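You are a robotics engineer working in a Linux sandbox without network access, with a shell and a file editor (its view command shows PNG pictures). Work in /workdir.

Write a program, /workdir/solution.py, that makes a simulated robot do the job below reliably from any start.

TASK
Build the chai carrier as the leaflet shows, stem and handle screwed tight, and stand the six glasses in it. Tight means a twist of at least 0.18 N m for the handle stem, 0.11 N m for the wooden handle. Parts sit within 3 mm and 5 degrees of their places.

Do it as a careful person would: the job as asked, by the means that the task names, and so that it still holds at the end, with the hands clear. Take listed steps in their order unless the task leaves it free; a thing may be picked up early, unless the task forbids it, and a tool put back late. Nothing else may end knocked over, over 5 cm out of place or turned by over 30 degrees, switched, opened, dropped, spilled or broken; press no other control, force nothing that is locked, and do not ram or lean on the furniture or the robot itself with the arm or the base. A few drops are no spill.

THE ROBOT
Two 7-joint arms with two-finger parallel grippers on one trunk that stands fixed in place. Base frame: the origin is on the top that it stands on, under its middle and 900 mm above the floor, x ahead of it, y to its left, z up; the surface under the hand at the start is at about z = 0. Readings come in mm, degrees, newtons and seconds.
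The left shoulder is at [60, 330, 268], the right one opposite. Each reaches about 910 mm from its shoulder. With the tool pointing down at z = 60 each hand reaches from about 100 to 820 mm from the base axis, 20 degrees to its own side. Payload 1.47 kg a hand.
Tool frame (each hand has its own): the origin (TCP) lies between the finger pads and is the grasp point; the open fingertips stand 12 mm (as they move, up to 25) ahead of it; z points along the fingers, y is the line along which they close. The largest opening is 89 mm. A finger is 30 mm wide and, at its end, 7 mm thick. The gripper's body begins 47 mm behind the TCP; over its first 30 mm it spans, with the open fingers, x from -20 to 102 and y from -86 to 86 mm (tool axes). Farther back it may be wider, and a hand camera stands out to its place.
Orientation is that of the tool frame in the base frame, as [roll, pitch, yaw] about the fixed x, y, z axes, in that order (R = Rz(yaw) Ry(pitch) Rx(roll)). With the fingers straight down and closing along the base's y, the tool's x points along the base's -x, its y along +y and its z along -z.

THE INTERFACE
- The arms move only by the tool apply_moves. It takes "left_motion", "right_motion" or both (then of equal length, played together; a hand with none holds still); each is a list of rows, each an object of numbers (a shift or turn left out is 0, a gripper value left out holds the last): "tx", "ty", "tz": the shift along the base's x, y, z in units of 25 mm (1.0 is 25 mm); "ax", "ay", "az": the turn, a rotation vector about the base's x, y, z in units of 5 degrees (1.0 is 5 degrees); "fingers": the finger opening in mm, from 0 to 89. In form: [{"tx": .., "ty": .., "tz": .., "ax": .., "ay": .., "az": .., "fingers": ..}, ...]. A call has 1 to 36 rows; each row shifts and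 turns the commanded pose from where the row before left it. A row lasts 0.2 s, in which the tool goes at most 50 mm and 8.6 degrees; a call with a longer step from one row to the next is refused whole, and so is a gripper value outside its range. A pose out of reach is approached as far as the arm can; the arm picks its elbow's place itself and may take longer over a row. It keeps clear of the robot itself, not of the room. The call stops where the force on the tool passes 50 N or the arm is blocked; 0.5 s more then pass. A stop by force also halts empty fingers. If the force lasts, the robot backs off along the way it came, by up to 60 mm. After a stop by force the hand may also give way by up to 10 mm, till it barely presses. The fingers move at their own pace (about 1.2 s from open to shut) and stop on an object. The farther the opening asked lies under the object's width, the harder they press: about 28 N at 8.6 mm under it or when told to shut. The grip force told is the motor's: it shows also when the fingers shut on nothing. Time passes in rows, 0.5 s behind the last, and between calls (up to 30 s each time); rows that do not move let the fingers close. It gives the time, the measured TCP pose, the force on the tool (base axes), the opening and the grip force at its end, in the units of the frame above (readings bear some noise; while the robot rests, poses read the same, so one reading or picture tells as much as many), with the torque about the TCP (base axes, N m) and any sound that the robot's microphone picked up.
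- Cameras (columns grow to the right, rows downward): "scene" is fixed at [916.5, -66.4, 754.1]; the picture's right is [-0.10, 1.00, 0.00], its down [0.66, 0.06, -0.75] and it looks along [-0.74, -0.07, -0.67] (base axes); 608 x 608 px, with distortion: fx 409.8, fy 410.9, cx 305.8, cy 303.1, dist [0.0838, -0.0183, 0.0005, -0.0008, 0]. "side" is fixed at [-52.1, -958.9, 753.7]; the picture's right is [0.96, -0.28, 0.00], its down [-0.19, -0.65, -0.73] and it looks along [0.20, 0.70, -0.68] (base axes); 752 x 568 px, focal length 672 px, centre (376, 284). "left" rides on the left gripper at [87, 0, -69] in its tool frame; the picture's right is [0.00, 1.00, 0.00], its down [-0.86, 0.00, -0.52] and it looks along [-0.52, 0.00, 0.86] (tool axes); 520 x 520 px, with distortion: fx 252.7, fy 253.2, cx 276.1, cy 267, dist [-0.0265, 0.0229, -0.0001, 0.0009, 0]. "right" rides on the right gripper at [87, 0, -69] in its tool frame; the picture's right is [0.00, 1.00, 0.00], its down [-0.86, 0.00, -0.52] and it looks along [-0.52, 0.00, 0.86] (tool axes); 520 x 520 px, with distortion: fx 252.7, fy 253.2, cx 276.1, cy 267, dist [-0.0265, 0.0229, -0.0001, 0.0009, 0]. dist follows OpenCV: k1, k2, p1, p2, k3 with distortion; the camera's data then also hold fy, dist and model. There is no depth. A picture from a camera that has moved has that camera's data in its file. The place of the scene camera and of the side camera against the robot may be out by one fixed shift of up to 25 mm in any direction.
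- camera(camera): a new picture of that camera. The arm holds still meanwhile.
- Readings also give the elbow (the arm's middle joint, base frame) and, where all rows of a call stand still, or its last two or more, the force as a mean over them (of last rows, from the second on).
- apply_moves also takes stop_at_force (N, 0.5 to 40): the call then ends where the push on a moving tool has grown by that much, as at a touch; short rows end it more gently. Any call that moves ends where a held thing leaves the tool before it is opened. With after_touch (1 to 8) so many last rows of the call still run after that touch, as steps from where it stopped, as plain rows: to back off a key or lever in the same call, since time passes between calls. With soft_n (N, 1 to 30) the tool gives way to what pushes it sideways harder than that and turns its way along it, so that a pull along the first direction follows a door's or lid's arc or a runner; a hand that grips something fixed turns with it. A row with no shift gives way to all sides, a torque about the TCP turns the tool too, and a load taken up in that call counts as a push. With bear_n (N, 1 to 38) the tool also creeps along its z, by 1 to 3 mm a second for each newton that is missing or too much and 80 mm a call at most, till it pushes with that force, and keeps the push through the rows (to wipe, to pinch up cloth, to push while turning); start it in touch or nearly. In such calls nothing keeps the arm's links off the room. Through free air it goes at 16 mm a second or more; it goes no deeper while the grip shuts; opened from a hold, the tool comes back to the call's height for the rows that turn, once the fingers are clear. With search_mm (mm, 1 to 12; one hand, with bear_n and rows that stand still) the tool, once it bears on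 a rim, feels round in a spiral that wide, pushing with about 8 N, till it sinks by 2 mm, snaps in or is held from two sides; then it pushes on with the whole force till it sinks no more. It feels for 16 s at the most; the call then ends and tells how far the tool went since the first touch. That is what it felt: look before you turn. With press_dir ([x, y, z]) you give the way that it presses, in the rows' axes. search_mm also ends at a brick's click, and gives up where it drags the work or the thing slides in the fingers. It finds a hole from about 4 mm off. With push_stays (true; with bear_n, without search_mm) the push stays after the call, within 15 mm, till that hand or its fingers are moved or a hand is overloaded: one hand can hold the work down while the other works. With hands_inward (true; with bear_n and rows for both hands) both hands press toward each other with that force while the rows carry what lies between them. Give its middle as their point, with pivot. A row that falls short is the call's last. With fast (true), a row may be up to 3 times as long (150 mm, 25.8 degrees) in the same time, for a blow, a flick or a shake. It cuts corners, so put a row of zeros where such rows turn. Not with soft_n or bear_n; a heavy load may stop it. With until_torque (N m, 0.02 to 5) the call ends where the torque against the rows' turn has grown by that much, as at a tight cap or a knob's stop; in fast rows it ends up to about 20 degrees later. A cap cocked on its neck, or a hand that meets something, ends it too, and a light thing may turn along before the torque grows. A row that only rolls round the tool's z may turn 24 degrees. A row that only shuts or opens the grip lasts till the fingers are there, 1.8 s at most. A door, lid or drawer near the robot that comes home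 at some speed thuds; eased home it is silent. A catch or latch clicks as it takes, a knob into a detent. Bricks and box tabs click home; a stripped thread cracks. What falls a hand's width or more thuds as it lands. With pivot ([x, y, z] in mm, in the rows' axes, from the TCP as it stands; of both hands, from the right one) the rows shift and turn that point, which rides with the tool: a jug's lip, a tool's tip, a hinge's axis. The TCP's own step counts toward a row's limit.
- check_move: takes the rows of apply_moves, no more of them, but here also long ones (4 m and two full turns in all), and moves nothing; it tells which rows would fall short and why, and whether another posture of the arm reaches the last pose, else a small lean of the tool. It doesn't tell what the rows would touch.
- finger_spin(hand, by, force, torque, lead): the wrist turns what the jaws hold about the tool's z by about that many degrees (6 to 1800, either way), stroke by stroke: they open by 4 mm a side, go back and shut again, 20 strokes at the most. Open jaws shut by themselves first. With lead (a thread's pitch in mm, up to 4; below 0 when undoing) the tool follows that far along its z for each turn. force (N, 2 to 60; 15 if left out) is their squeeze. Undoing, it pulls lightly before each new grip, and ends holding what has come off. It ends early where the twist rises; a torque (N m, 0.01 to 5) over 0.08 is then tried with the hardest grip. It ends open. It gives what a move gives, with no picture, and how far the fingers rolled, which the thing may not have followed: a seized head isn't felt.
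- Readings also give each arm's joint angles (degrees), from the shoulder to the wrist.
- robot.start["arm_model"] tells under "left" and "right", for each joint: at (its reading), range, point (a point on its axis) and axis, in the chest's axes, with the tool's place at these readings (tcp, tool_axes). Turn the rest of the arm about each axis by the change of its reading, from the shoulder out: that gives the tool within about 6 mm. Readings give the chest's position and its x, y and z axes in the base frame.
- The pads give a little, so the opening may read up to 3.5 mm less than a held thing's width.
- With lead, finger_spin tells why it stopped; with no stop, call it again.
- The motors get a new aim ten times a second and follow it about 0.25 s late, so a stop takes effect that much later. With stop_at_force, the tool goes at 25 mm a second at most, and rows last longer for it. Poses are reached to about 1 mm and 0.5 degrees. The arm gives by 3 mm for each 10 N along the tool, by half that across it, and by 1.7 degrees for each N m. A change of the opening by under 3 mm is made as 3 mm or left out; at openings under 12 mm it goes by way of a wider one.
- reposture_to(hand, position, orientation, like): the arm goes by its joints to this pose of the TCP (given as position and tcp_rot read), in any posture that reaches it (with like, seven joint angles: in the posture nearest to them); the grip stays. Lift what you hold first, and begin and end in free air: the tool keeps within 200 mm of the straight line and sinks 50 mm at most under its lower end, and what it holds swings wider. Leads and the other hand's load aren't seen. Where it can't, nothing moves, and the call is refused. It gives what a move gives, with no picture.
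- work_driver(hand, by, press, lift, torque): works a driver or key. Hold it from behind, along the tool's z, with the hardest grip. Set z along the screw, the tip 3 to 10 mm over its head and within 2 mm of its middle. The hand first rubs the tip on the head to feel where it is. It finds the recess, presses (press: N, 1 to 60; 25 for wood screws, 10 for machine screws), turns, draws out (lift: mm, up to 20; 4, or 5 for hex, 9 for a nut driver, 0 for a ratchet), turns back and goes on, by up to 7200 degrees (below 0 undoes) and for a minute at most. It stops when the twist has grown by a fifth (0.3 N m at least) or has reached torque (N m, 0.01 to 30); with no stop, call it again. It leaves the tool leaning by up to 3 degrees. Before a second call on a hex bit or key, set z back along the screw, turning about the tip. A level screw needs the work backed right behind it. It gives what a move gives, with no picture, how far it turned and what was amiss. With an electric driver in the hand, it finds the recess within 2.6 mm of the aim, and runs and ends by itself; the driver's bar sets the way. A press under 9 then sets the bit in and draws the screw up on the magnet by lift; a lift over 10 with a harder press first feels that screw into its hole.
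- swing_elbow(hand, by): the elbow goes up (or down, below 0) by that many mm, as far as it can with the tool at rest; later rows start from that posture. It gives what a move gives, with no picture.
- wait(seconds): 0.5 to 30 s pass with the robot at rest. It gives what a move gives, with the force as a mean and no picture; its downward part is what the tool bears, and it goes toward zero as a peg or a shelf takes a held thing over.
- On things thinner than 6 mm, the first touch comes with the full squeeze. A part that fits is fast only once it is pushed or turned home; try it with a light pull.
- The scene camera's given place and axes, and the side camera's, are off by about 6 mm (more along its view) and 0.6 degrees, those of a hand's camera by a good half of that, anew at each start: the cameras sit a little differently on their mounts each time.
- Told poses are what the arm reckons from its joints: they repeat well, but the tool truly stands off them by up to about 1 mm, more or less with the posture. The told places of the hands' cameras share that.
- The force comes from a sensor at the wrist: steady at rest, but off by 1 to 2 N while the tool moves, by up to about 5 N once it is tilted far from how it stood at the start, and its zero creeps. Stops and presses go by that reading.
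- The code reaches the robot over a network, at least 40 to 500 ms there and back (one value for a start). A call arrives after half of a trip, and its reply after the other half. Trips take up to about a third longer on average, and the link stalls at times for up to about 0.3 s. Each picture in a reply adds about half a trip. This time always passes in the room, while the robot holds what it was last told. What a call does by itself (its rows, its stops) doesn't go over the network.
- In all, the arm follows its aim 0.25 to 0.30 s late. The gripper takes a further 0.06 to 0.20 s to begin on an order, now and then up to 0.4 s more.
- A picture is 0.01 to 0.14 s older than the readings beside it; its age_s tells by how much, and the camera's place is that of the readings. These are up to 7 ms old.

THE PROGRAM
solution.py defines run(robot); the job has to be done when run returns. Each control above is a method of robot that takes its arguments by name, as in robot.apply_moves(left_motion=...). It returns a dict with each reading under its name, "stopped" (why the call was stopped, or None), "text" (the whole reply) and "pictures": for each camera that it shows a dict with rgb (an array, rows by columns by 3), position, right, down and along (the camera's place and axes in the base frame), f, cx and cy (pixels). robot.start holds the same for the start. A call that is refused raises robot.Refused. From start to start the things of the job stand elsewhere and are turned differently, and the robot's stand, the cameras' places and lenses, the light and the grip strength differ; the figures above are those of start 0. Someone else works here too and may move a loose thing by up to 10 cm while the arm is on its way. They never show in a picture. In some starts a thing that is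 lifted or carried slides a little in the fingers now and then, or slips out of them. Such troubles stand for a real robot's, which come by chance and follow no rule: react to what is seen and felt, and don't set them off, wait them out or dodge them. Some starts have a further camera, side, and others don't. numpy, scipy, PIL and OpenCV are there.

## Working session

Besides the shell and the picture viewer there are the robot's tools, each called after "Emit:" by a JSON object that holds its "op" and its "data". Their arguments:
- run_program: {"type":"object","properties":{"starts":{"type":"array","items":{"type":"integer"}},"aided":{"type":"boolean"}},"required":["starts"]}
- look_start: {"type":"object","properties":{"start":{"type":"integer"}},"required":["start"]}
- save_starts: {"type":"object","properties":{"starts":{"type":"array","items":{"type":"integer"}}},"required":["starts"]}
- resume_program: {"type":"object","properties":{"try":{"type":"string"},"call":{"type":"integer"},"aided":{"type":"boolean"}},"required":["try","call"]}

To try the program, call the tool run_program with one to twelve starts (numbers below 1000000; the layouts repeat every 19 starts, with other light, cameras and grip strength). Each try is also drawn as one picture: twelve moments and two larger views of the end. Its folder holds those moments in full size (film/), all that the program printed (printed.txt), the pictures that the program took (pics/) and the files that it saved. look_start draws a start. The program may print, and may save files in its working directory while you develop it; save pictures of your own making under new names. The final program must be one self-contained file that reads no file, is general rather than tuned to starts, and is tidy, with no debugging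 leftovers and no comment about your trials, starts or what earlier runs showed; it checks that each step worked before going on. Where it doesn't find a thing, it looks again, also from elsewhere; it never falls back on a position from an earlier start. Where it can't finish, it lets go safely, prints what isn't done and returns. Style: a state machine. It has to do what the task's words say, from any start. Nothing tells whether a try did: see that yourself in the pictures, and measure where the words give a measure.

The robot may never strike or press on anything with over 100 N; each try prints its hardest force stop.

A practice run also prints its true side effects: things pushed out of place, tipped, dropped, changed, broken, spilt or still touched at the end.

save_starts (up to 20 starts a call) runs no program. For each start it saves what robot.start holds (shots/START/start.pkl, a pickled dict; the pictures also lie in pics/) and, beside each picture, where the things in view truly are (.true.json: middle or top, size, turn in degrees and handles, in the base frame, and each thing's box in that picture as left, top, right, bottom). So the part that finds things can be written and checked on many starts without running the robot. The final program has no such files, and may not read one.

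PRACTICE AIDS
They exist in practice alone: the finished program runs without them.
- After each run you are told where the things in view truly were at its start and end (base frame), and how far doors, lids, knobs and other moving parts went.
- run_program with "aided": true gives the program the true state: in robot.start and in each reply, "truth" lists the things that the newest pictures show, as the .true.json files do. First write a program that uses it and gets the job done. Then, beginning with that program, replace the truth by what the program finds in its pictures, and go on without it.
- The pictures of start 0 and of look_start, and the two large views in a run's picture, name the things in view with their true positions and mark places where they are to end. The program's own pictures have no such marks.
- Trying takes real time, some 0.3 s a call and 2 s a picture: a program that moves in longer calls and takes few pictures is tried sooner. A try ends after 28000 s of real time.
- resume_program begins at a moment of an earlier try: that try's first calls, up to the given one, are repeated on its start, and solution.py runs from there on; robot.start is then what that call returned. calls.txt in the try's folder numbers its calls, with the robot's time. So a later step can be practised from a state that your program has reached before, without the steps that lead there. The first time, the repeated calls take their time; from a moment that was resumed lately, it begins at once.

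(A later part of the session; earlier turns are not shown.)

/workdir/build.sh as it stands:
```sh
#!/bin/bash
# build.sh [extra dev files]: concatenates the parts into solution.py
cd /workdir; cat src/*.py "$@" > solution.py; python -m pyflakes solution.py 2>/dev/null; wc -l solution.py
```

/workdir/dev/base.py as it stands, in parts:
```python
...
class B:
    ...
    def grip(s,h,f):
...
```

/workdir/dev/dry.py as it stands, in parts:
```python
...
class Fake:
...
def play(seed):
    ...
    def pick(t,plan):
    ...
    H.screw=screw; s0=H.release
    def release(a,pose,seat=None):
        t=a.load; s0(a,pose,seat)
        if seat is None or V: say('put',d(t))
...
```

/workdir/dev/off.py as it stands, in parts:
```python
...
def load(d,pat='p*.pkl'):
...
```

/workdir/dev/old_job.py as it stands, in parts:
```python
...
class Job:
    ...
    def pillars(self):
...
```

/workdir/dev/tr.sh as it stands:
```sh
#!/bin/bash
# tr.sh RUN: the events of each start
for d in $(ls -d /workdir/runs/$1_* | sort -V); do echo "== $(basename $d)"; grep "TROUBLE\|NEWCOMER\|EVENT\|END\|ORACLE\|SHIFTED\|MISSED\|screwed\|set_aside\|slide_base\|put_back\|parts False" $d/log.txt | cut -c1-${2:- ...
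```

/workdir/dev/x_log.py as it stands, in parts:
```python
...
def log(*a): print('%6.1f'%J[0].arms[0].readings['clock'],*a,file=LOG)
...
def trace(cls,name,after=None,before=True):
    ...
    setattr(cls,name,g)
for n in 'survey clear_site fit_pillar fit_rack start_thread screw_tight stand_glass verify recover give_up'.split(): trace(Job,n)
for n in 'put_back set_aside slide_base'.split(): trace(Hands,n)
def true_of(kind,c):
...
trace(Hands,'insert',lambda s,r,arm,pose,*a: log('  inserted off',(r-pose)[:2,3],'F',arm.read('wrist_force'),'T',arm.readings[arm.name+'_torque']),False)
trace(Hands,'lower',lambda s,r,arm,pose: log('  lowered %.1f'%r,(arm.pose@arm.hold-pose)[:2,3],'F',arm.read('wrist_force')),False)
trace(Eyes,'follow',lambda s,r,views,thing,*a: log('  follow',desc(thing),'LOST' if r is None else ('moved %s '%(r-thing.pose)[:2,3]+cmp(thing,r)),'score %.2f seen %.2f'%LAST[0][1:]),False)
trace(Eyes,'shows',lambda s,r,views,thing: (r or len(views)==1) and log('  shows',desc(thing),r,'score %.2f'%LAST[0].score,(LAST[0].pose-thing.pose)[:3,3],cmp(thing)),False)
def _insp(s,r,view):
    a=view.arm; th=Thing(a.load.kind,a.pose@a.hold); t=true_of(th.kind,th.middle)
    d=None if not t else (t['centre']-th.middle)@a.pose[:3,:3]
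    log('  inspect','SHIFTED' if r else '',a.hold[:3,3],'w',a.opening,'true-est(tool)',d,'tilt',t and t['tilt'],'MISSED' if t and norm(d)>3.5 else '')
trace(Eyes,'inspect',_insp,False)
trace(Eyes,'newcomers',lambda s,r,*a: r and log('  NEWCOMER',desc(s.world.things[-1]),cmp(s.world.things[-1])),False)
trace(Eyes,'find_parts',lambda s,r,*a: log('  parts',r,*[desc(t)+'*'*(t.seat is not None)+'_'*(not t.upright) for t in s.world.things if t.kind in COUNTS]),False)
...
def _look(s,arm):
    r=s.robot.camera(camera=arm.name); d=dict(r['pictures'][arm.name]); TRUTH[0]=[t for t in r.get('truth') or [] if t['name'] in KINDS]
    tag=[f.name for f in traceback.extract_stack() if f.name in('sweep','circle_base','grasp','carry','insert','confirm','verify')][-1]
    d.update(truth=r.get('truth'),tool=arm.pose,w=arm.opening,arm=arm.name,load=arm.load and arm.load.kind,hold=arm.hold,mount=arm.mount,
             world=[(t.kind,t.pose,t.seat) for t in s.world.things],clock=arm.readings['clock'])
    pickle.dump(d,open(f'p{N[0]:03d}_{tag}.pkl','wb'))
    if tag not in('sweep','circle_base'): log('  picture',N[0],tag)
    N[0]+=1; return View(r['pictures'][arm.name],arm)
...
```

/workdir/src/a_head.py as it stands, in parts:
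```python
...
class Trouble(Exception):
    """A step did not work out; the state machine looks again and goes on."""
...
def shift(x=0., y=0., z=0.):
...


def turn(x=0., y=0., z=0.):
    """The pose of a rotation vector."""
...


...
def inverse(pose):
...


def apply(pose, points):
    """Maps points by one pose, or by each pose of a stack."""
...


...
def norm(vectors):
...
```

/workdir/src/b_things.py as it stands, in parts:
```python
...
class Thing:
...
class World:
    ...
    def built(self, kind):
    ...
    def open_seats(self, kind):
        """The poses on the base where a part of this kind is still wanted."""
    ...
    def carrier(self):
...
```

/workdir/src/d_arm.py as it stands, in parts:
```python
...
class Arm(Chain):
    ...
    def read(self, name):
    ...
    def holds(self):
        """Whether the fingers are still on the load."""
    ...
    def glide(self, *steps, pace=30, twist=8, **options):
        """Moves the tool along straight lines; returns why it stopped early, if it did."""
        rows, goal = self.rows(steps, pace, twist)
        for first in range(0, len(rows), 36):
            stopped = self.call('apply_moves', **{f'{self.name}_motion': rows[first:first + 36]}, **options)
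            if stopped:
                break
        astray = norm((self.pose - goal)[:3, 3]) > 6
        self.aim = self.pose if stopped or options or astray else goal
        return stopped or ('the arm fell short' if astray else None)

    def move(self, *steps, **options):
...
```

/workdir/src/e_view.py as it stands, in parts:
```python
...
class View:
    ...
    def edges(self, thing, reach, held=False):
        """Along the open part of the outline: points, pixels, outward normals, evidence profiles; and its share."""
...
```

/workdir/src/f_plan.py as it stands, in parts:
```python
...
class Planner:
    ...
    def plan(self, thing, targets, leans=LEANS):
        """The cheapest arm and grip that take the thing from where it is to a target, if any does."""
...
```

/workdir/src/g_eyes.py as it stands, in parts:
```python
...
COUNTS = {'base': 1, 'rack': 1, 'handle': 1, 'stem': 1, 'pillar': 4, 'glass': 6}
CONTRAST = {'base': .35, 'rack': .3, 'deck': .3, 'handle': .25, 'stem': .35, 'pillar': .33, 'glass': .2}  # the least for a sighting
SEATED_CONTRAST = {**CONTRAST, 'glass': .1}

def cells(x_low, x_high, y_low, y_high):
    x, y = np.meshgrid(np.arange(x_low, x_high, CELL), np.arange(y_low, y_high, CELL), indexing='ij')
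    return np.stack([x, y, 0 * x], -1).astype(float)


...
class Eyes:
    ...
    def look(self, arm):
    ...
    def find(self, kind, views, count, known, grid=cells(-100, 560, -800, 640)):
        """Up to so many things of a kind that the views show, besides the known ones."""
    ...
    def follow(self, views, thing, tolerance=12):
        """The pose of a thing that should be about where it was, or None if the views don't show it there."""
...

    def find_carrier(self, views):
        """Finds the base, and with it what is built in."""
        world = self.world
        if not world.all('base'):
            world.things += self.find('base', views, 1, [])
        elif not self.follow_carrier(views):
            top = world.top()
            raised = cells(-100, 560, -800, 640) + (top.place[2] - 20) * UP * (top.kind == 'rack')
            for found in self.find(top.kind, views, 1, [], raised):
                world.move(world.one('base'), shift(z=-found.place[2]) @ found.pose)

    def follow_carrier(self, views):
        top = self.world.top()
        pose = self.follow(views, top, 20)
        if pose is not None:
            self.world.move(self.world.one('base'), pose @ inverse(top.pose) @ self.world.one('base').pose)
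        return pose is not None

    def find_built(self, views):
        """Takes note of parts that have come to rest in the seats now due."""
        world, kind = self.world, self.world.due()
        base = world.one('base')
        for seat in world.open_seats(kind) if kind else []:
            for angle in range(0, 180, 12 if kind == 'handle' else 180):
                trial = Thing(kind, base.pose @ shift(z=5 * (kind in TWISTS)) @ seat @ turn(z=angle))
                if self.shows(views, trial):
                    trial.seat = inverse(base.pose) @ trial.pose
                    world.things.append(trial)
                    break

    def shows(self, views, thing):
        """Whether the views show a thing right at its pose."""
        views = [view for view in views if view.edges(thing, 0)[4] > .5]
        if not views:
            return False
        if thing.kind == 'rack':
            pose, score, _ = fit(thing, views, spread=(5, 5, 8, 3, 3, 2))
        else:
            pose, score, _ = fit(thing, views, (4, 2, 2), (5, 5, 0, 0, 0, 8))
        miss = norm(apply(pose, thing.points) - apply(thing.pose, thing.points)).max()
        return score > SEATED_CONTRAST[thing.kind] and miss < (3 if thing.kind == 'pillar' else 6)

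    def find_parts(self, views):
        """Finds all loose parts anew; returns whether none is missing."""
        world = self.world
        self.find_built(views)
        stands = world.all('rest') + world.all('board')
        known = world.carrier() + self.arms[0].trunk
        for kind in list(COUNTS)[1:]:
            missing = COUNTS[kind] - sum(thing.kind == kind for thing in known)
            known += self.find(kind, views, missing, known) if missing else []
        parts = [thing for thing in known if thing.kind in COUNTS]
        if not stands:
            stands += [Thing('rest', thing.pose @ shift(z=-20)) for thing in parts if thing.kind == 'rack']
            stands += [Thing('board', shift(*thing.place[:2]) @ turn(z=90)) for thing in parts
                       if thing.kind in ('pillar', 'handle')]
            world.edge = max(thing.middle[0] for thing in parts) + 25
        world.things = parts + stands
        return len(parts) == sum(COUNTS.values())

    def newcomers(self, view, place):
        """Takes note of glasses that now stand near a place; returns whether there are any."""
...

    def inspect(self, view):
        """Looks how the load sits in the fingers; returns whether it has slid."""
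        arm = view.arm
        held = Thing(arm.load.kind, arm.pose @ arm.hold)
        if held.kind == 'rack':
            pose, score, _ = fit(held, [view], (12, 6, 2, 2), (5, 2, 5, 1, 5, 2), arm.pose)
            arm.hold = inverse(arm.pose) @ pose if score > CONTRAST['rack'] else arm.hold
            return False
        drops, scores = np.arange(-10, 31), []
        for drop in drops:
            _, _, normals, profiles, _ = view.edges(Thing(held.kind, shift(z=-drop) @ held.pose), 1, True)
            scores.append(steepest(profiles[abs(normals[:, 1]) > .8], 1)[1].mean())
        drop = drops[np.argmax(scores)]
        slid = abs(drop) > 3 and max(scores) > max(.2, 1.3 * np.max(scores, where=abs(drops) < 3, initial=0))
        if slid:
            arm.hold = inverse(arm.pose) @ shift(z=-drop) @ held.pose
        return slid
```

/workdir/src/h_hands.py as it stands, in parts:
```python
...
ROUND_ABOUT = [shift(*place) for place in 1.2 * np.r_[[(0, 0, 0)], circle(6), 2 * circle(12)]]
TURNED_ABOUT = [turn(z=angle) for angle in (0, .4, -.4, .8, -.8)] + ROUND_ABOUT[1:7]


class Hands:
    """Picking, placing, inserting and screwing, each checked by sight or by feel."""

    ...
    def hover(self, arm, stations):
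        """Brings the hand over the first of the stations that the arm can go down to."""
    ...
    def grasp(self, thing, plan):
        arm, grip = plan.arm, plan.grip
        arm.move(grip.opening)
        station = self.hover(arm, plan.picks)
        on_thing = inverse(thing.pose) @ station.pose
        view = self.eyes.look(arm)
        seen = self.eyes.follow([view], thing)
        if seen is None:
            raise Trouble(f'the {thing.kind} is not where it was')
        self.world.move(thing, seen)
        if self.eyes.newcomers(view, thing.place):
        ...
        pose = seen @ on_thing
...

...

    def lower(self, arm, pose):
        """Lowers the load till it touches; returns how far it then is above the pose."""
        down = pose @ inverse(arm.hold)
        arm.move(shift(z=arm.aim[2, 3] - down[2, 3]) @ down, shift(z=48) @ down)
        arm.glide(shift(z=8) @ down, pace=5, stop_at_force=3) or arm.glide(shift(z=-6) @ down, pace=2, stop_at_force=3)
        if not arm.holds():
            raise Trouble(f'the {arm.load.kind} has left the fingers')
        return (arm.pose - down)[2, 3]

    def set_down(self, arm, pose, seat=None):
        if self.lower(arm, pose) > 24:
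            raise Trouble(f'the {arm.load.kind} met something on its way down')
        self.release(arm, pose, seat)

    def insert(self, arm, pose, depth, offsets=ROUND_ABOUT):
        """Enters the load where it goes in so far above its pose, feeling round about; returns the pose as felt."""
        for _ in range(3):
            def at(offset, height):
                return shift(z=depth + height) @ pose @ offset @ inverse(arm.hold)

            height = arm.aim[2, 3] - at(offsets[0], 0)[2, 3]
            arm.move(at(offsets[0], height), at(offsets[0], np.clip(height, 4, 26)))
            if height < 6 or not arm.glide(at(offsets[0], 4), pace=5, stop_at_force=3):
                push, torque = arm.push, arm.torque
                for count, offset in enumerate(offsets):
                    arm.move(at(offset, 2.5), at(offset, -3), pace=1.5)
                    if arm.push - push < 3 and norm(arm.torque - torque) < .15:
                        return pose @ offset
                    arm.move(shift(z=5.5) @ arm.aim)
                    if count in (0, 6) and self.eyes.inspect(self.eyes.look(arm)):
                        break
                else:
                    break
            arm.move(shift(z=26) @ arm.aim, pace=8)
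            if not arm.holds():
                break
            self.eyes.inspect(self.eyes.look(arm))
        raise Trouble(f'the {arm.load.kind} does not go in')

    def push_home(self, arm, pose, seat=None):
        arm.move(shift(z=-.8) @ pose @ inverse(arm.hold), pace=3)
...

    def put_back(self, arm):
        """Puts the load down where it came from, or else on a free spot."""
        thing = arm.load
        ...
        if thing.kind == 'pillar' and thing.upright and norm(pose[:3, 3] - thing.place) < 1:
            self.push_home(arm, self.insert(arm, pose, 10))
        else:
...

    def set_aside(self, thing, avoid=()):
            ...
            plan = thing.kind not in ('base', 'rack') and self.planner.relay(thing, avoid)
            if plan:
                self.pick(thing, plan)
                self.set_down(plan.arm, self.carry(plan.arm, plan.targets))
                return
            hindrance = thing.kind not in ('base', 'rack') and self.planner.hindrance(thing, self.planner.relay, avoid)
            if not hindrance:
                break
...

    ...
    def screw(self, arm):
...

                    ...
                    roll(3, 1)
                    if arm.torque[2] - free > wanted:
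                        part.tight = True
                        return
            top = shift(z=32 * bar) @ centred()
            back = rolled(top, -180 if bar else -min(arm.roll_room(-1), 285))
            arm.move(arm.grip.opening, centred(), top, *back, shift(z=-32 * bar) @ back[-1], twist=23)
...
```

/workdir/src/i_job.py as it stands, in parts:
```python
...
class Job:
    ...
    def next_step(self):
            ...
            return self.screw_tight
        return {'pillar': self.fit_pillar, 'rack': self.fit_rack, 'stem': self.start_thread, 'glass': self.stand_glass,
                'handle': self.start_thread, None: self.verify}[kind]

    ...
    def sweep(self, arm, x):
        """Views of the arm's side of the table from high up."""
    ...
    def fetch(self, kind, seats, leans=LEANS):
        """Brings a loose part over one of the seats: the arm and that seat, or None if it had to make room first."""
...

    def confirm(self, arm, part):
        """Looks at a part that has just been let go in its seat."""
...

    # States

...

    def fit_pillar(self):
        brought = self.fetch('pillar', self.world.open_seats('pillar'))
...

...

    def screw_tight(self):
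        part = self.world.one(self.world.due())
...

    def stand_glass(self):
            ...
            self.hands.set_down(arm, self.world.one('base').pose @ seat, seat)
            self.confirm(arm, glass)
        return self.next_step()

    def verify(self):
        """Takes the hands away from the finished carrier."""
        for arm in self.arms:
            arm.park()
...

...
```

```bash
cd /workdir; export OMP_NUM_THREADS=1 OPENBLAS_NUM_THREADS=1
python - <<'E'
p='src/d_arm.py'; s=open(p).read()
s=s.replace("self.pose if stopped or options or astray else goal","self.pose if stopped or astray else goal")
open(p,'w').write(s)

p='src/g_eyes.py'; s=open(p).read()
a=s.index("CONTRAST = {"); b=s.index("def cells(")
s=s[:a]+'''# The least contrast along its outline for a sighting of a thing, and for a part that is looked for in its seat.
CONTRAST = {'base': .35, 'rack': .3, 'deck': .3, 'handle': .25, 'stem': .35, 'pillar': .33, 'glass': .2}
SEATED_CONTRAST = .16


'''+s[b:]
a=s.index("    def find_carrier("); b=s.index("    def find_built(")
s=s[:a]+'''    def find_carrier(self, views):
        """Finds the base, and with it what is built in."""
        world = self.world
        if not world.all('base'):
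            world.things += self.find('base', views, 1, [])
        elif not self.follow_carrier(views):
            base = world.one('base')
            for top in self.find(world.top().kind, views, 1, []):
                world.move(base, top.pose @ turn(z=180 * (top.pose[:, 0] @ base.pose[:, 0] < 0)))

    def follow_carrier(self, views):
        pose = self.follow(views, self.world.top(), 20) if views else None
        if pose is not None:
            self.world.move(self.world.one('base'), pose)
        return pose is not None

'''+s[b:]
a=s.index("    def shows("); b=s.index("    def find_parts(")
s=s[:a]+'''    def shows(self, views, part):
        """Whether the views show a part right at its pose on the carrier."""
        part = Thing('brim', part.pose) if part.kind == 'glass' else part
        views = [view for view in views if view.edges(part, 0)[4] > .5]
        if not views:
            return False
        if part.kind == 'rack':
            pose, score, _ = fit(part, views, spread=(3, 3, 8, 3, 3, 1))
        else:
            pose, score, _ = fit(part, views, (3, 2, 2), (2, 2, 0, 0, 0, 4))
        return score > SEATED_CONTRAST and norm(apply(pose - part.pose, part.points)).max() < 4.5

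'''+s[b:]
a=s.index("    def inspect("); 
s=s[:a]+'''    def inspect(self, arm):
        """Looks whether the rack has tipped or slid in the fingers, and takes note of it."""
        view, held = self.look(arm), arm.pose @ arm.hold
        pose, score, _ = max((fit(Thing('rack', arm.pose @ turn(y=tip) @ arm.hold), [view], (12, 6, 2, 2),
                                  (5, 2, 5, 1, 8, 2), arm.pose) for tip in (0, -12, 12)), key=lambda seen: seen.score)
        if score > .25 and norm(apply(pose - held, arm.load.points)).mean() > 3.5:
            arm.hold = inverse(arm.pose) @ pose


'''
open(p,'w').write(s)

p='src/h_hands.py'; s=open(p).read()
a=s.index("            view = self.eyes.look(arm)\n            if onto and"); b=s.index("    def release(")
s=s[:a]+'''            if arm.load.kind == 'rack':  # it fills the camera's view
                return inverse(frame) @ target
            view = self.eyes.look(arm)
            if onto and not self.eyes.follow_carrier([view]):
                raise Trouble('the carrier is not where it was')
            if not self.eyes.newcomers(view, target[:3, 3]):
                return inverse(frame) @ target
        raise Trouble(f'no place stays free for the {arm.load.kind}')

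'''+s[b:]
a=s.index("    def lower("); b=s.index("    def put_back(")
s=s[:a]+'''    def lower(self, arm, pose):
        """Lowers the load till it touches; returns how far the hand then is above its place for the pose."""
        down = pose @ inverse(arm.hold)
        arm.move(shift(z=arm.aim[2, 3] - down[2, 3]) @ down, shift(z=min(48, arm.aim[2, 3] - down[2, 3])) @ down)
        arm.glide(shift(z=8) @ down, pace=5, stop_at_force=3) or arm.glide(shift(z=-6) @ down, pace=2, stop_at_force=3)
        height = (arm.pose - down)[2, 3]
        if not arm.holds():
            raise Trouble(f'the {arm.load.kind} has left the fingers')
        if height > 24:
            raise Trouble(f'the {arm.load.kind} met something on its way down')
        return height

    def set_down(self, arm, pose, seat=None):
        self.lower(arm, pose)
        self.release(arm, pose, seat)

    def gauge(self, arm, pose):
        """Touches the load down beside the pose at which it enters, to learn how far it has slid in the fingers."""
        if arm.load.kind == 'rack':
            self.eyes.inspect(arm)
        slid = self.lower(arm, shift(*9 * arm.aim[:3, 1]) @ pose)
        if slid < -5:
            raise Trouble(f'the {arm.load.kind} finds nothing beneath it')
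        arm.hold = shift(*-slid * arm.aim[2, :3]) @ arm.hold
        arm.move(shift(z=3) @ arm.aim)

    def enter(self, arm, pose, depth, offsets=ROUND_ABOUT):
        """Pecks round about where the load goes in, so far above its pose; returns that pose as felt, or None."""
        push, torque = arm.push, arm.torque

        def touches():
            return arm.push - push > 3 or norm(arm.torque - torque) > .15

        for offset in offsets:
            entry = shift(z=depth) @ pose @ offset @ inverse(arm.hold)
            arm.move(shift(z=2.5) @ entry, shift(z=-3) @ entry, pace=1.5)
            if not touches():
                return pose @ offset
            arm.move(shift(z=5.5) @ arm.aim)
            if touches():
                break
        return None

    def insert(self, arm, pose, *stages):
        """Brings the load home through each (depth, offsets) stage; begins anew if it has slid on the way."""
        for _ in range(3):
            self.gauge(arm, shift(z=stages[0][0]) @ pose)
            felt = pose
            for depth, offsets in stages:
                felt = None if felt is None else self.enter(arm, felt, depth, offsets)
            if felt is not None:
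                return felt
            arm.move(shift(z=40) @ arm.aim, pace=8)
        raise Trouble(f'the {arm.load.kind} does not go in')

    def push_home(self, arm, pose, seat=None):
        free = arm.push
        arm.move(shift(z=-.8) @ pose @ inverse(arm.hold), pace=3)
        if arm.push - free > 12:
            raise Trouble(f'the {arm.load.kind} sticks on its way in')
        self.release(arm, pose, seat)

'''+s[b:]
s=s.replace("self.push_home(arm, self.insert(arm, pose, 10))","self.push_home(arm, self.insert(arm, pose))")
s=s.replace('''    def insert(self, arm, pose, *stages):
        """Brings the load home through each (depth, offsets) stage; begins anew if it has slid on the way."""
        for _ in range(3):
''','''    def insert(self, arm, pose):
        """Enters the load stage by stage, and anew if it has slid on the way; returns its pose as felt."""
        stages = ENTRIES[arm.load.kind]
        for _ in range(3):
''')
s=s.replace("def enter(self, arm, pose, depth, offsets=ROUND_ABOUT):","def enter(self, arm, pose, depth, offsets):")
s=s.replace('''+ ROUND_ABOUT[1:7]
''','''+ ROUND_ABOUT[1:7]
# How far above its seat each part meets a hole or a stud, and how it feels its way in there.
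ENTRIES = {'pillar': [(10, ROUND_ABOUT)], 'rack': [(22, ROUND_ABOUT), (10, TURNED_ABOUT)],
           'stem': [(16, ROUND_ABOUT)], 'handle': [(12, ROUND_ABOUT)]}
''')
s=s.replace('''                    if arm.torque[2] - free > wanted:
                        part.tight = True
''','''                    if arm.torque[2] - free > wanted:
                        if part.turned < 2.5 * 360:
                            raise Trouble(f'the {part.kind} jams before it is down')
                        part.tight = True
''')
open(p,'w').write(s)

p='src/i_job.py'; s=open(p).read()
s=s.replace('''            if plan:
                self.hands.pick(part, plan)
''','''            if plan:
                if kind == 'rack':
                    self.hands.hover(plan.arm, plan.places)
                    self.confirm([self.eyes.look(plan.arm)])
                self.hands.pick(part, plan)
''')
a=s.index("    def confirm("); b=s.index("    # States")
s=s[:a]+'''    def confirm(self, views, *parts):
        """Checks that the carrier is in its place, and the parts in their seats."""
        if not self.eyes.follow_carrier(views):
            raise Trouble('the carrier is not where it was')
        for part in parts:
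            if not self.eyes.shows(views, part):
                part.seat = None
                raise Trouble(f'the {part.kind} does not show in its seat')

'''+s[b:]
a=s.index("    def fit_pillar("); b=s.index("    def screw_tight(")
s=s[:a]+'''    def fit_part(self):
        """Sets a pillar in its hole, or the rack on the pillars."""
        kind = self.world.due()
        brought = self.fetch(kind, self.world.open_seats(kind))
        if brought:
            arm, seat = brought
            part = arm.load
            self.hands.push_home(arm, self.hands.insert(arm, self.world.one('base').pose @ seat), seat)
            self.confirm([self.eyes.look(arm)], part)
        return self.next_step()

    def start_thread(self):
        """Sets the stem or the handle on its stud, so that the handle will end along the carrier."""
        kind = self.world.due()
        brought = self.fetch(kind, [seat @ turn(z=-8) for seat in self.world.open_seats(kind)], leans=(0,))
        if brought:
            arm, seat = brought
            pose = self.hands.insert(arm, self.world.one('base').pose @ seat)
            arm.glide(pose @ inverse(arm.hold), pace=1, stop_at_force=4)
            arm.load.seat = seat
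            self.world.move(arm.load, pose)
            if norm((arm.hold @ arm.grip.pose)[:3, 3]) > 4:
                self.hands.release(arm, shift(z=5) @ pose, seat)
        return self.next_step()

'''+s[b:]
s=s.replace("{'pillar': self.fit_pillar, 'rack': self.fit_rack,","{'pillar': self.fit_part, 'rack': self.fit_part,")
s=s.replace("self.confirm(arm, glass)","self.confirm([self.eyes.look(arm)], glass)")
s=s.replace('''        """Takes the hands away from the finished carrier."""
''','''        """Looks the finished carrier over and takes the hands away."""
        self.confirm([view for arm in self.arms for view in self.sweep(arm, 330)], *self.world.built('glass'))
''')
open(p,'w').write(s)
E
cat dev/dry.py
```

```text
# kinematic dry run of the whole job: no pictures, no forces.  dry.py SEED...   (seed<19: true layout; else scattered)
exec(open('/workdir/dev/off.py').read()); sys.path.insert(0,'/workdir'); os.chdir('/workdir')
from tools_truth import truth
np.set_printoptions(precision=0); import warnings; warnings.simplefilter('ignore')
V=int(os.environ.get('V',0)); FAULT=os.environ.get('F','')
def fill(w,T):
    for t in T:
        if t['name'] not in KINDS: continue
        k=KINDS[t['name']]; P=true_pose(t); w.things.append(Thing(k,P))
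        if k=='rack': w.things.append(Thing('rest',P@shift(z=-20)))
        if k in('pillar','handle'): w.things.append(Thing('board',shift(*P[:2,3])@turn(z=90))); w.edge=P[0,3]+25
def gap(t,others):
    p=apply(t.pose,np.concatenate([rims(q,96) for q in t.pieces])); p=np.r_[p,p*(1,1,0)+(0,0,8),p*(1,1,0)+(0,0,22)]
    return min(o.distance(p).min() for o in others if o is not t)
def scatter(w,t,rng,trunk,pose,g):
    for _ in range(3000):
        t.pose=pose(); m=t.middle
        if gap(t,w.things+trunk)>g and m[0]>15 and norm(m[:2])>120: return True
class Fake:
    class Refused(Exception): pass
    def __init__(s,n):
        s.start=pickle.load(open(f'/workdir/shots/{n%19}/start.pkl','rb')); s.t=0; s.width={'left':0,'right':0}
    def arm(s,n): return next(a for a in s.job.arms if a.name==n)
    def reply(s,a,q,w=None,stopped=None):
        P=a.poses(q[None])[0]; n=a.name
        return {n+'_position':P[:3,3],n+'_tcp_rot':Rotation.from_matrix(P[:3,:3]).as_euler('xyz',degrees=True),n+'_joint angles':q,n+'_gripper_width':a.opening if w is None else w,'stopped':stopped}
    def reposture_to(s,hand,position,orientation,like):
        a=s.arm(hand); P=shift(*position); P[:3,:3]=Rotation.from_euler('xyz',orientation,degrees=True).as_matrix()
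        q,ok=a.solve(P[None],np.array([like])); s.t+=1+abs(q[0]-a.posture).max()/40
        if not ok[0]: raise s.Refused('ik')
        return s.reply(a,q[0])
    def follow(s,k):
        n='left' if 'left_motion' in k else 'right'; a=s.arm(n); q=a.posture[None]; P=a.aim.copy(); w=a.opening
        for r in k[n+'_motion']:
            if 'fingers' in r: w=max(r['fingers'],s.width[n]); s.t+=.8; continue
            P[:3,3]+=[25*r[x] for x in('tx','ty','tz')]; P[:3,:3]=turn(*[5*r[x] for x in('ax','ay','az')])[:3,:3]@P[:3,:3]; s.t+=.2
            q2,ok=a.solve(P[None],q,6)
            if abs(q2-q).max()>40 or norm(a.poses(q2)[0][:3,3]-P[:3,3])>2 or a.clearance(q2,a.bulk(w),[])[0,2]<-14: return a,q[0],w,False
            q=q2
        return a,q[0],w,True
    def apply_moves(s,**k): a,q,w,ok=s.follow(k); s.t+=1; return s.reply(a,q,w)
    def check_move(s,**k): return {'text':'' if s.follow(k)[3] else 'fall short'}
def d(t): return f"{t.kind}{t.middle[:2]}{'' if t.upright else '_'}"
def play(seed):
    r=Fake(seed); j=r.job=Job(r); w=j.world; fill(w,truth(seed%19)); rng=np.random.default_rng(seed); ev=[]; trunk=j.arms[0].trunk
    def say(*a):
        ev.append(' '.join(map(str,a)))
        if V: print('  ',ev[-1])
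    if seed>=19:
        movable=w.loose('glass','stem'); w.things=[t for t in w.things if t not in movable]; b=w.one('base'); B=b.pose.copy()
        def bp():
            P=shift(rng.uniform(190,310),B[1,3]+rng.uniform(-30,60))@turn(z=rng.choice([0,90,90])+rng.normal()*12)
            return P if apply(P,b.points)[:,0].max()<w.edge-30 else shift(-999)
        if not scatter(w,b,rng,trunk,bp,6): b.pose=B
        for t in movable: t.pose=shift(2000); w.things.append(t)
        for t in w.loose('glass','stem'):
            xy=lambda:(rng.uniform(20,w.edge-25),rng.uniform(-330,330))
            scatter(w,t,rng,trunk,(lambda:shift(*xy())) if t.kind=='glass' else (lambda:lying('stem',xy(),rng.uniform(0,360))),30)
    E=j.eyes; E.look=lambda a:setattr(r,'t',r.t+1); E.follow=lambda v,t,*a,**k:t.pose; E.follow_carrier=E.shows=lambda *a,**k:True; E.newcomers=E.inspect=lambda *a,**k:False
    def survey():
        r.t+=50
        for a in j.arms: a.park()
        return j.next_step() if w.built('pillar') else j.clear_site
    j.survey=survey; H=j.hands; faults=[FAULT] if FAULT else []
    g0=H.grasp
    def grasp(t,plan):
        r.width[plan.arm.name]=min(plan.grip.width,plan.grip.opening); g0(t,plan)
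        if plan.cost>130 or V: say('grasp',d(t),plan.arm.name,'cost %.0f'%plan.cost,'grip %.0f'%plan.grip.cost,plan.arm.posture if V else '')
    H.grasp=grasp; p0=H.pick
    def pick(t,plan):
        p0(t,plan)
        if t.kind in faults and rng.random()<(.3 if t.kind in('glass','pillar') else 1):
            faults.remove(t.kind); c=t.place[:2].copy() if rng.random()<.7 else w.one('base').place[:2]; plan.arm.load=None; r.width[plan.arm.name]=0
            def xy():
                p=c+rng.normal(size=2)*60; return min(p[0],w.edge+20),p[1]
            scatter(w,t,rng,trunk,lambda:lying(t.kind,xy(),rng.uniform(0,360)),2); say('DROP',d(t)); raise Trouble('dropped')
    H.pick=pick
    def screw(a):
        say('screw room',a.load.kind,a.name,a.roll_room(1),a.roll_room(-1)) if a.roll_room(1)+a.roll_room(-1)<270 or V else 0
        a.load.tight=True; r.t+=70
    H.screw=screw; s0=H.release
    def release(a,pose,seat=None):
        t=a.load; s0(a,pose,seat)
        if seat is None or V: say('put',d(t))
    H.release=release
    import io,contextlib; o=io.StringIO(); t0=time.time(); j.MOST_TROUBLES=4; j.MOST_STEPS=40
    with contextlib.redirect_stdout(o): pass
    P=print; out=[]
    globals()['print']=lambda *a,**k:(P(*a,**k) if a and a[0]=='  ' else out.append(' '.join(map(str,a))))
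    try: j.run()
    finally: globals()['print']=P
    ok=w.due() is None
    print(seed,'OK ' if ok else 'FAIL','sim %.0f cpu %.0f'%(r.t,time.time()-t0),'; '.join(ev[:14]) if not V else '',j.troubles or '','' if ok else out[0],flush=True); return j
if __name__=='__main__':
    for a in sys.argv[1:]:
        for s in (range(*map(int,a.split(':'))) if ':' in a else [int(a)]): play(s)
```

```bash
cd /workdir; export OMP_NUM_THREADS=1 OPENBLAS_NUM_THREADS=1; python - <<'E'
p='dev/dry.py'; s=open(p).read()
s=s.replace("    g0=H.grasp\n","    g0=H.grasp; H.gauge=lambda a,pose:H.lower(a,shift(z=6)@shift(*9*a.aim[:3,1])@pose)\n")
open(p,'w').write(s)
p='dev/x_log.py'; s=open(p).read()
s=s.replace("fit_pillar fit_rack","fit_part")
a=s.index("def _insp("); b=s.index("trace(Eyes,'newcomers'")
s=s[:a]+'''def _insp(s,r,a):
    th=Thing(a.load.kind,a.pose@a.hold); t=true_of(th.kind,th.middle)
    d=None if not t else (t['centre']-th.middle)@a.pose[:3,:3]
    log('  inspect',a.hold[:3,3],'w',a.opening,'true-est(tool)',d,'tilt',t and t['tilt'],'est tilt %.1f'%np.degrees(np.arccos(min(1,th.pose[2,2]))),'MISSED' if t and norm(d)>3.5 else '')
trace(Eyes,'inspect',_insp,False)
trace(Hands,'enter',lambda s,r,arm,pose,*a: (r is None or norm((r-pose)[:2,3])>.1 or abs(r-pose).max()>.001) and log('  PECKS',None if r is None else (r-pose)[:2,3]),False)
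'''+s[b:]
s=s.replace("log('  lowered %.1f'%r,","log('  lowered %.1f'%r,'SLID' if abs(r)>2.5 else '',")
s=s.replace("(r or len(views)==1) and log","(r or len(views)==1 or thing.seat is not None) and log")
s=s.replace("in('sweep','circle_base','grasp','carry','insert','confirm','verify')][-1]","in('sweep','circle_base','grasp','carry','inspect','fetch','fit_part','stand_glass')][-1]; tag={'fit_part':'confirm','stand_glass':'confirm'}.get(tag,tag)")
open(p,'w').write(s)
E
sed -i 's/SHIFTED/SLID\\|PECKS/' dev/tr.sh
python dev/dry.py 0:3 & python dev/dry.py 3:6; wait; ./build.sh dev/x_log.py
```

```text
0 OK  sim 840 cpu 22 put stem[185. 120.]_; put stem[275.  15.]  
3 OK  sim 922 cpu 29 put stem[110. -90.]_; put stem[ 125. -105.]; put handle[305. 240.]  
1 OK  sim 894 cpu 23 put base[218. -33.]; put stem[200. 135.]; put handle[245. 165.]  
4 OK  sim 854 cpu 21 put stem[350. -75.]_; put stem[ 380. -120.]  
2 OK  sim 875 cpu 17 put glass[260.  60.]; put base[ 308. -238.]; put stem[125. -90.]  
5 OK  sim 884 cpu 26 put stem[380. 105.]_; put stem[335. 105.]; put handle[305. 135.]  
1652 solution.py
```

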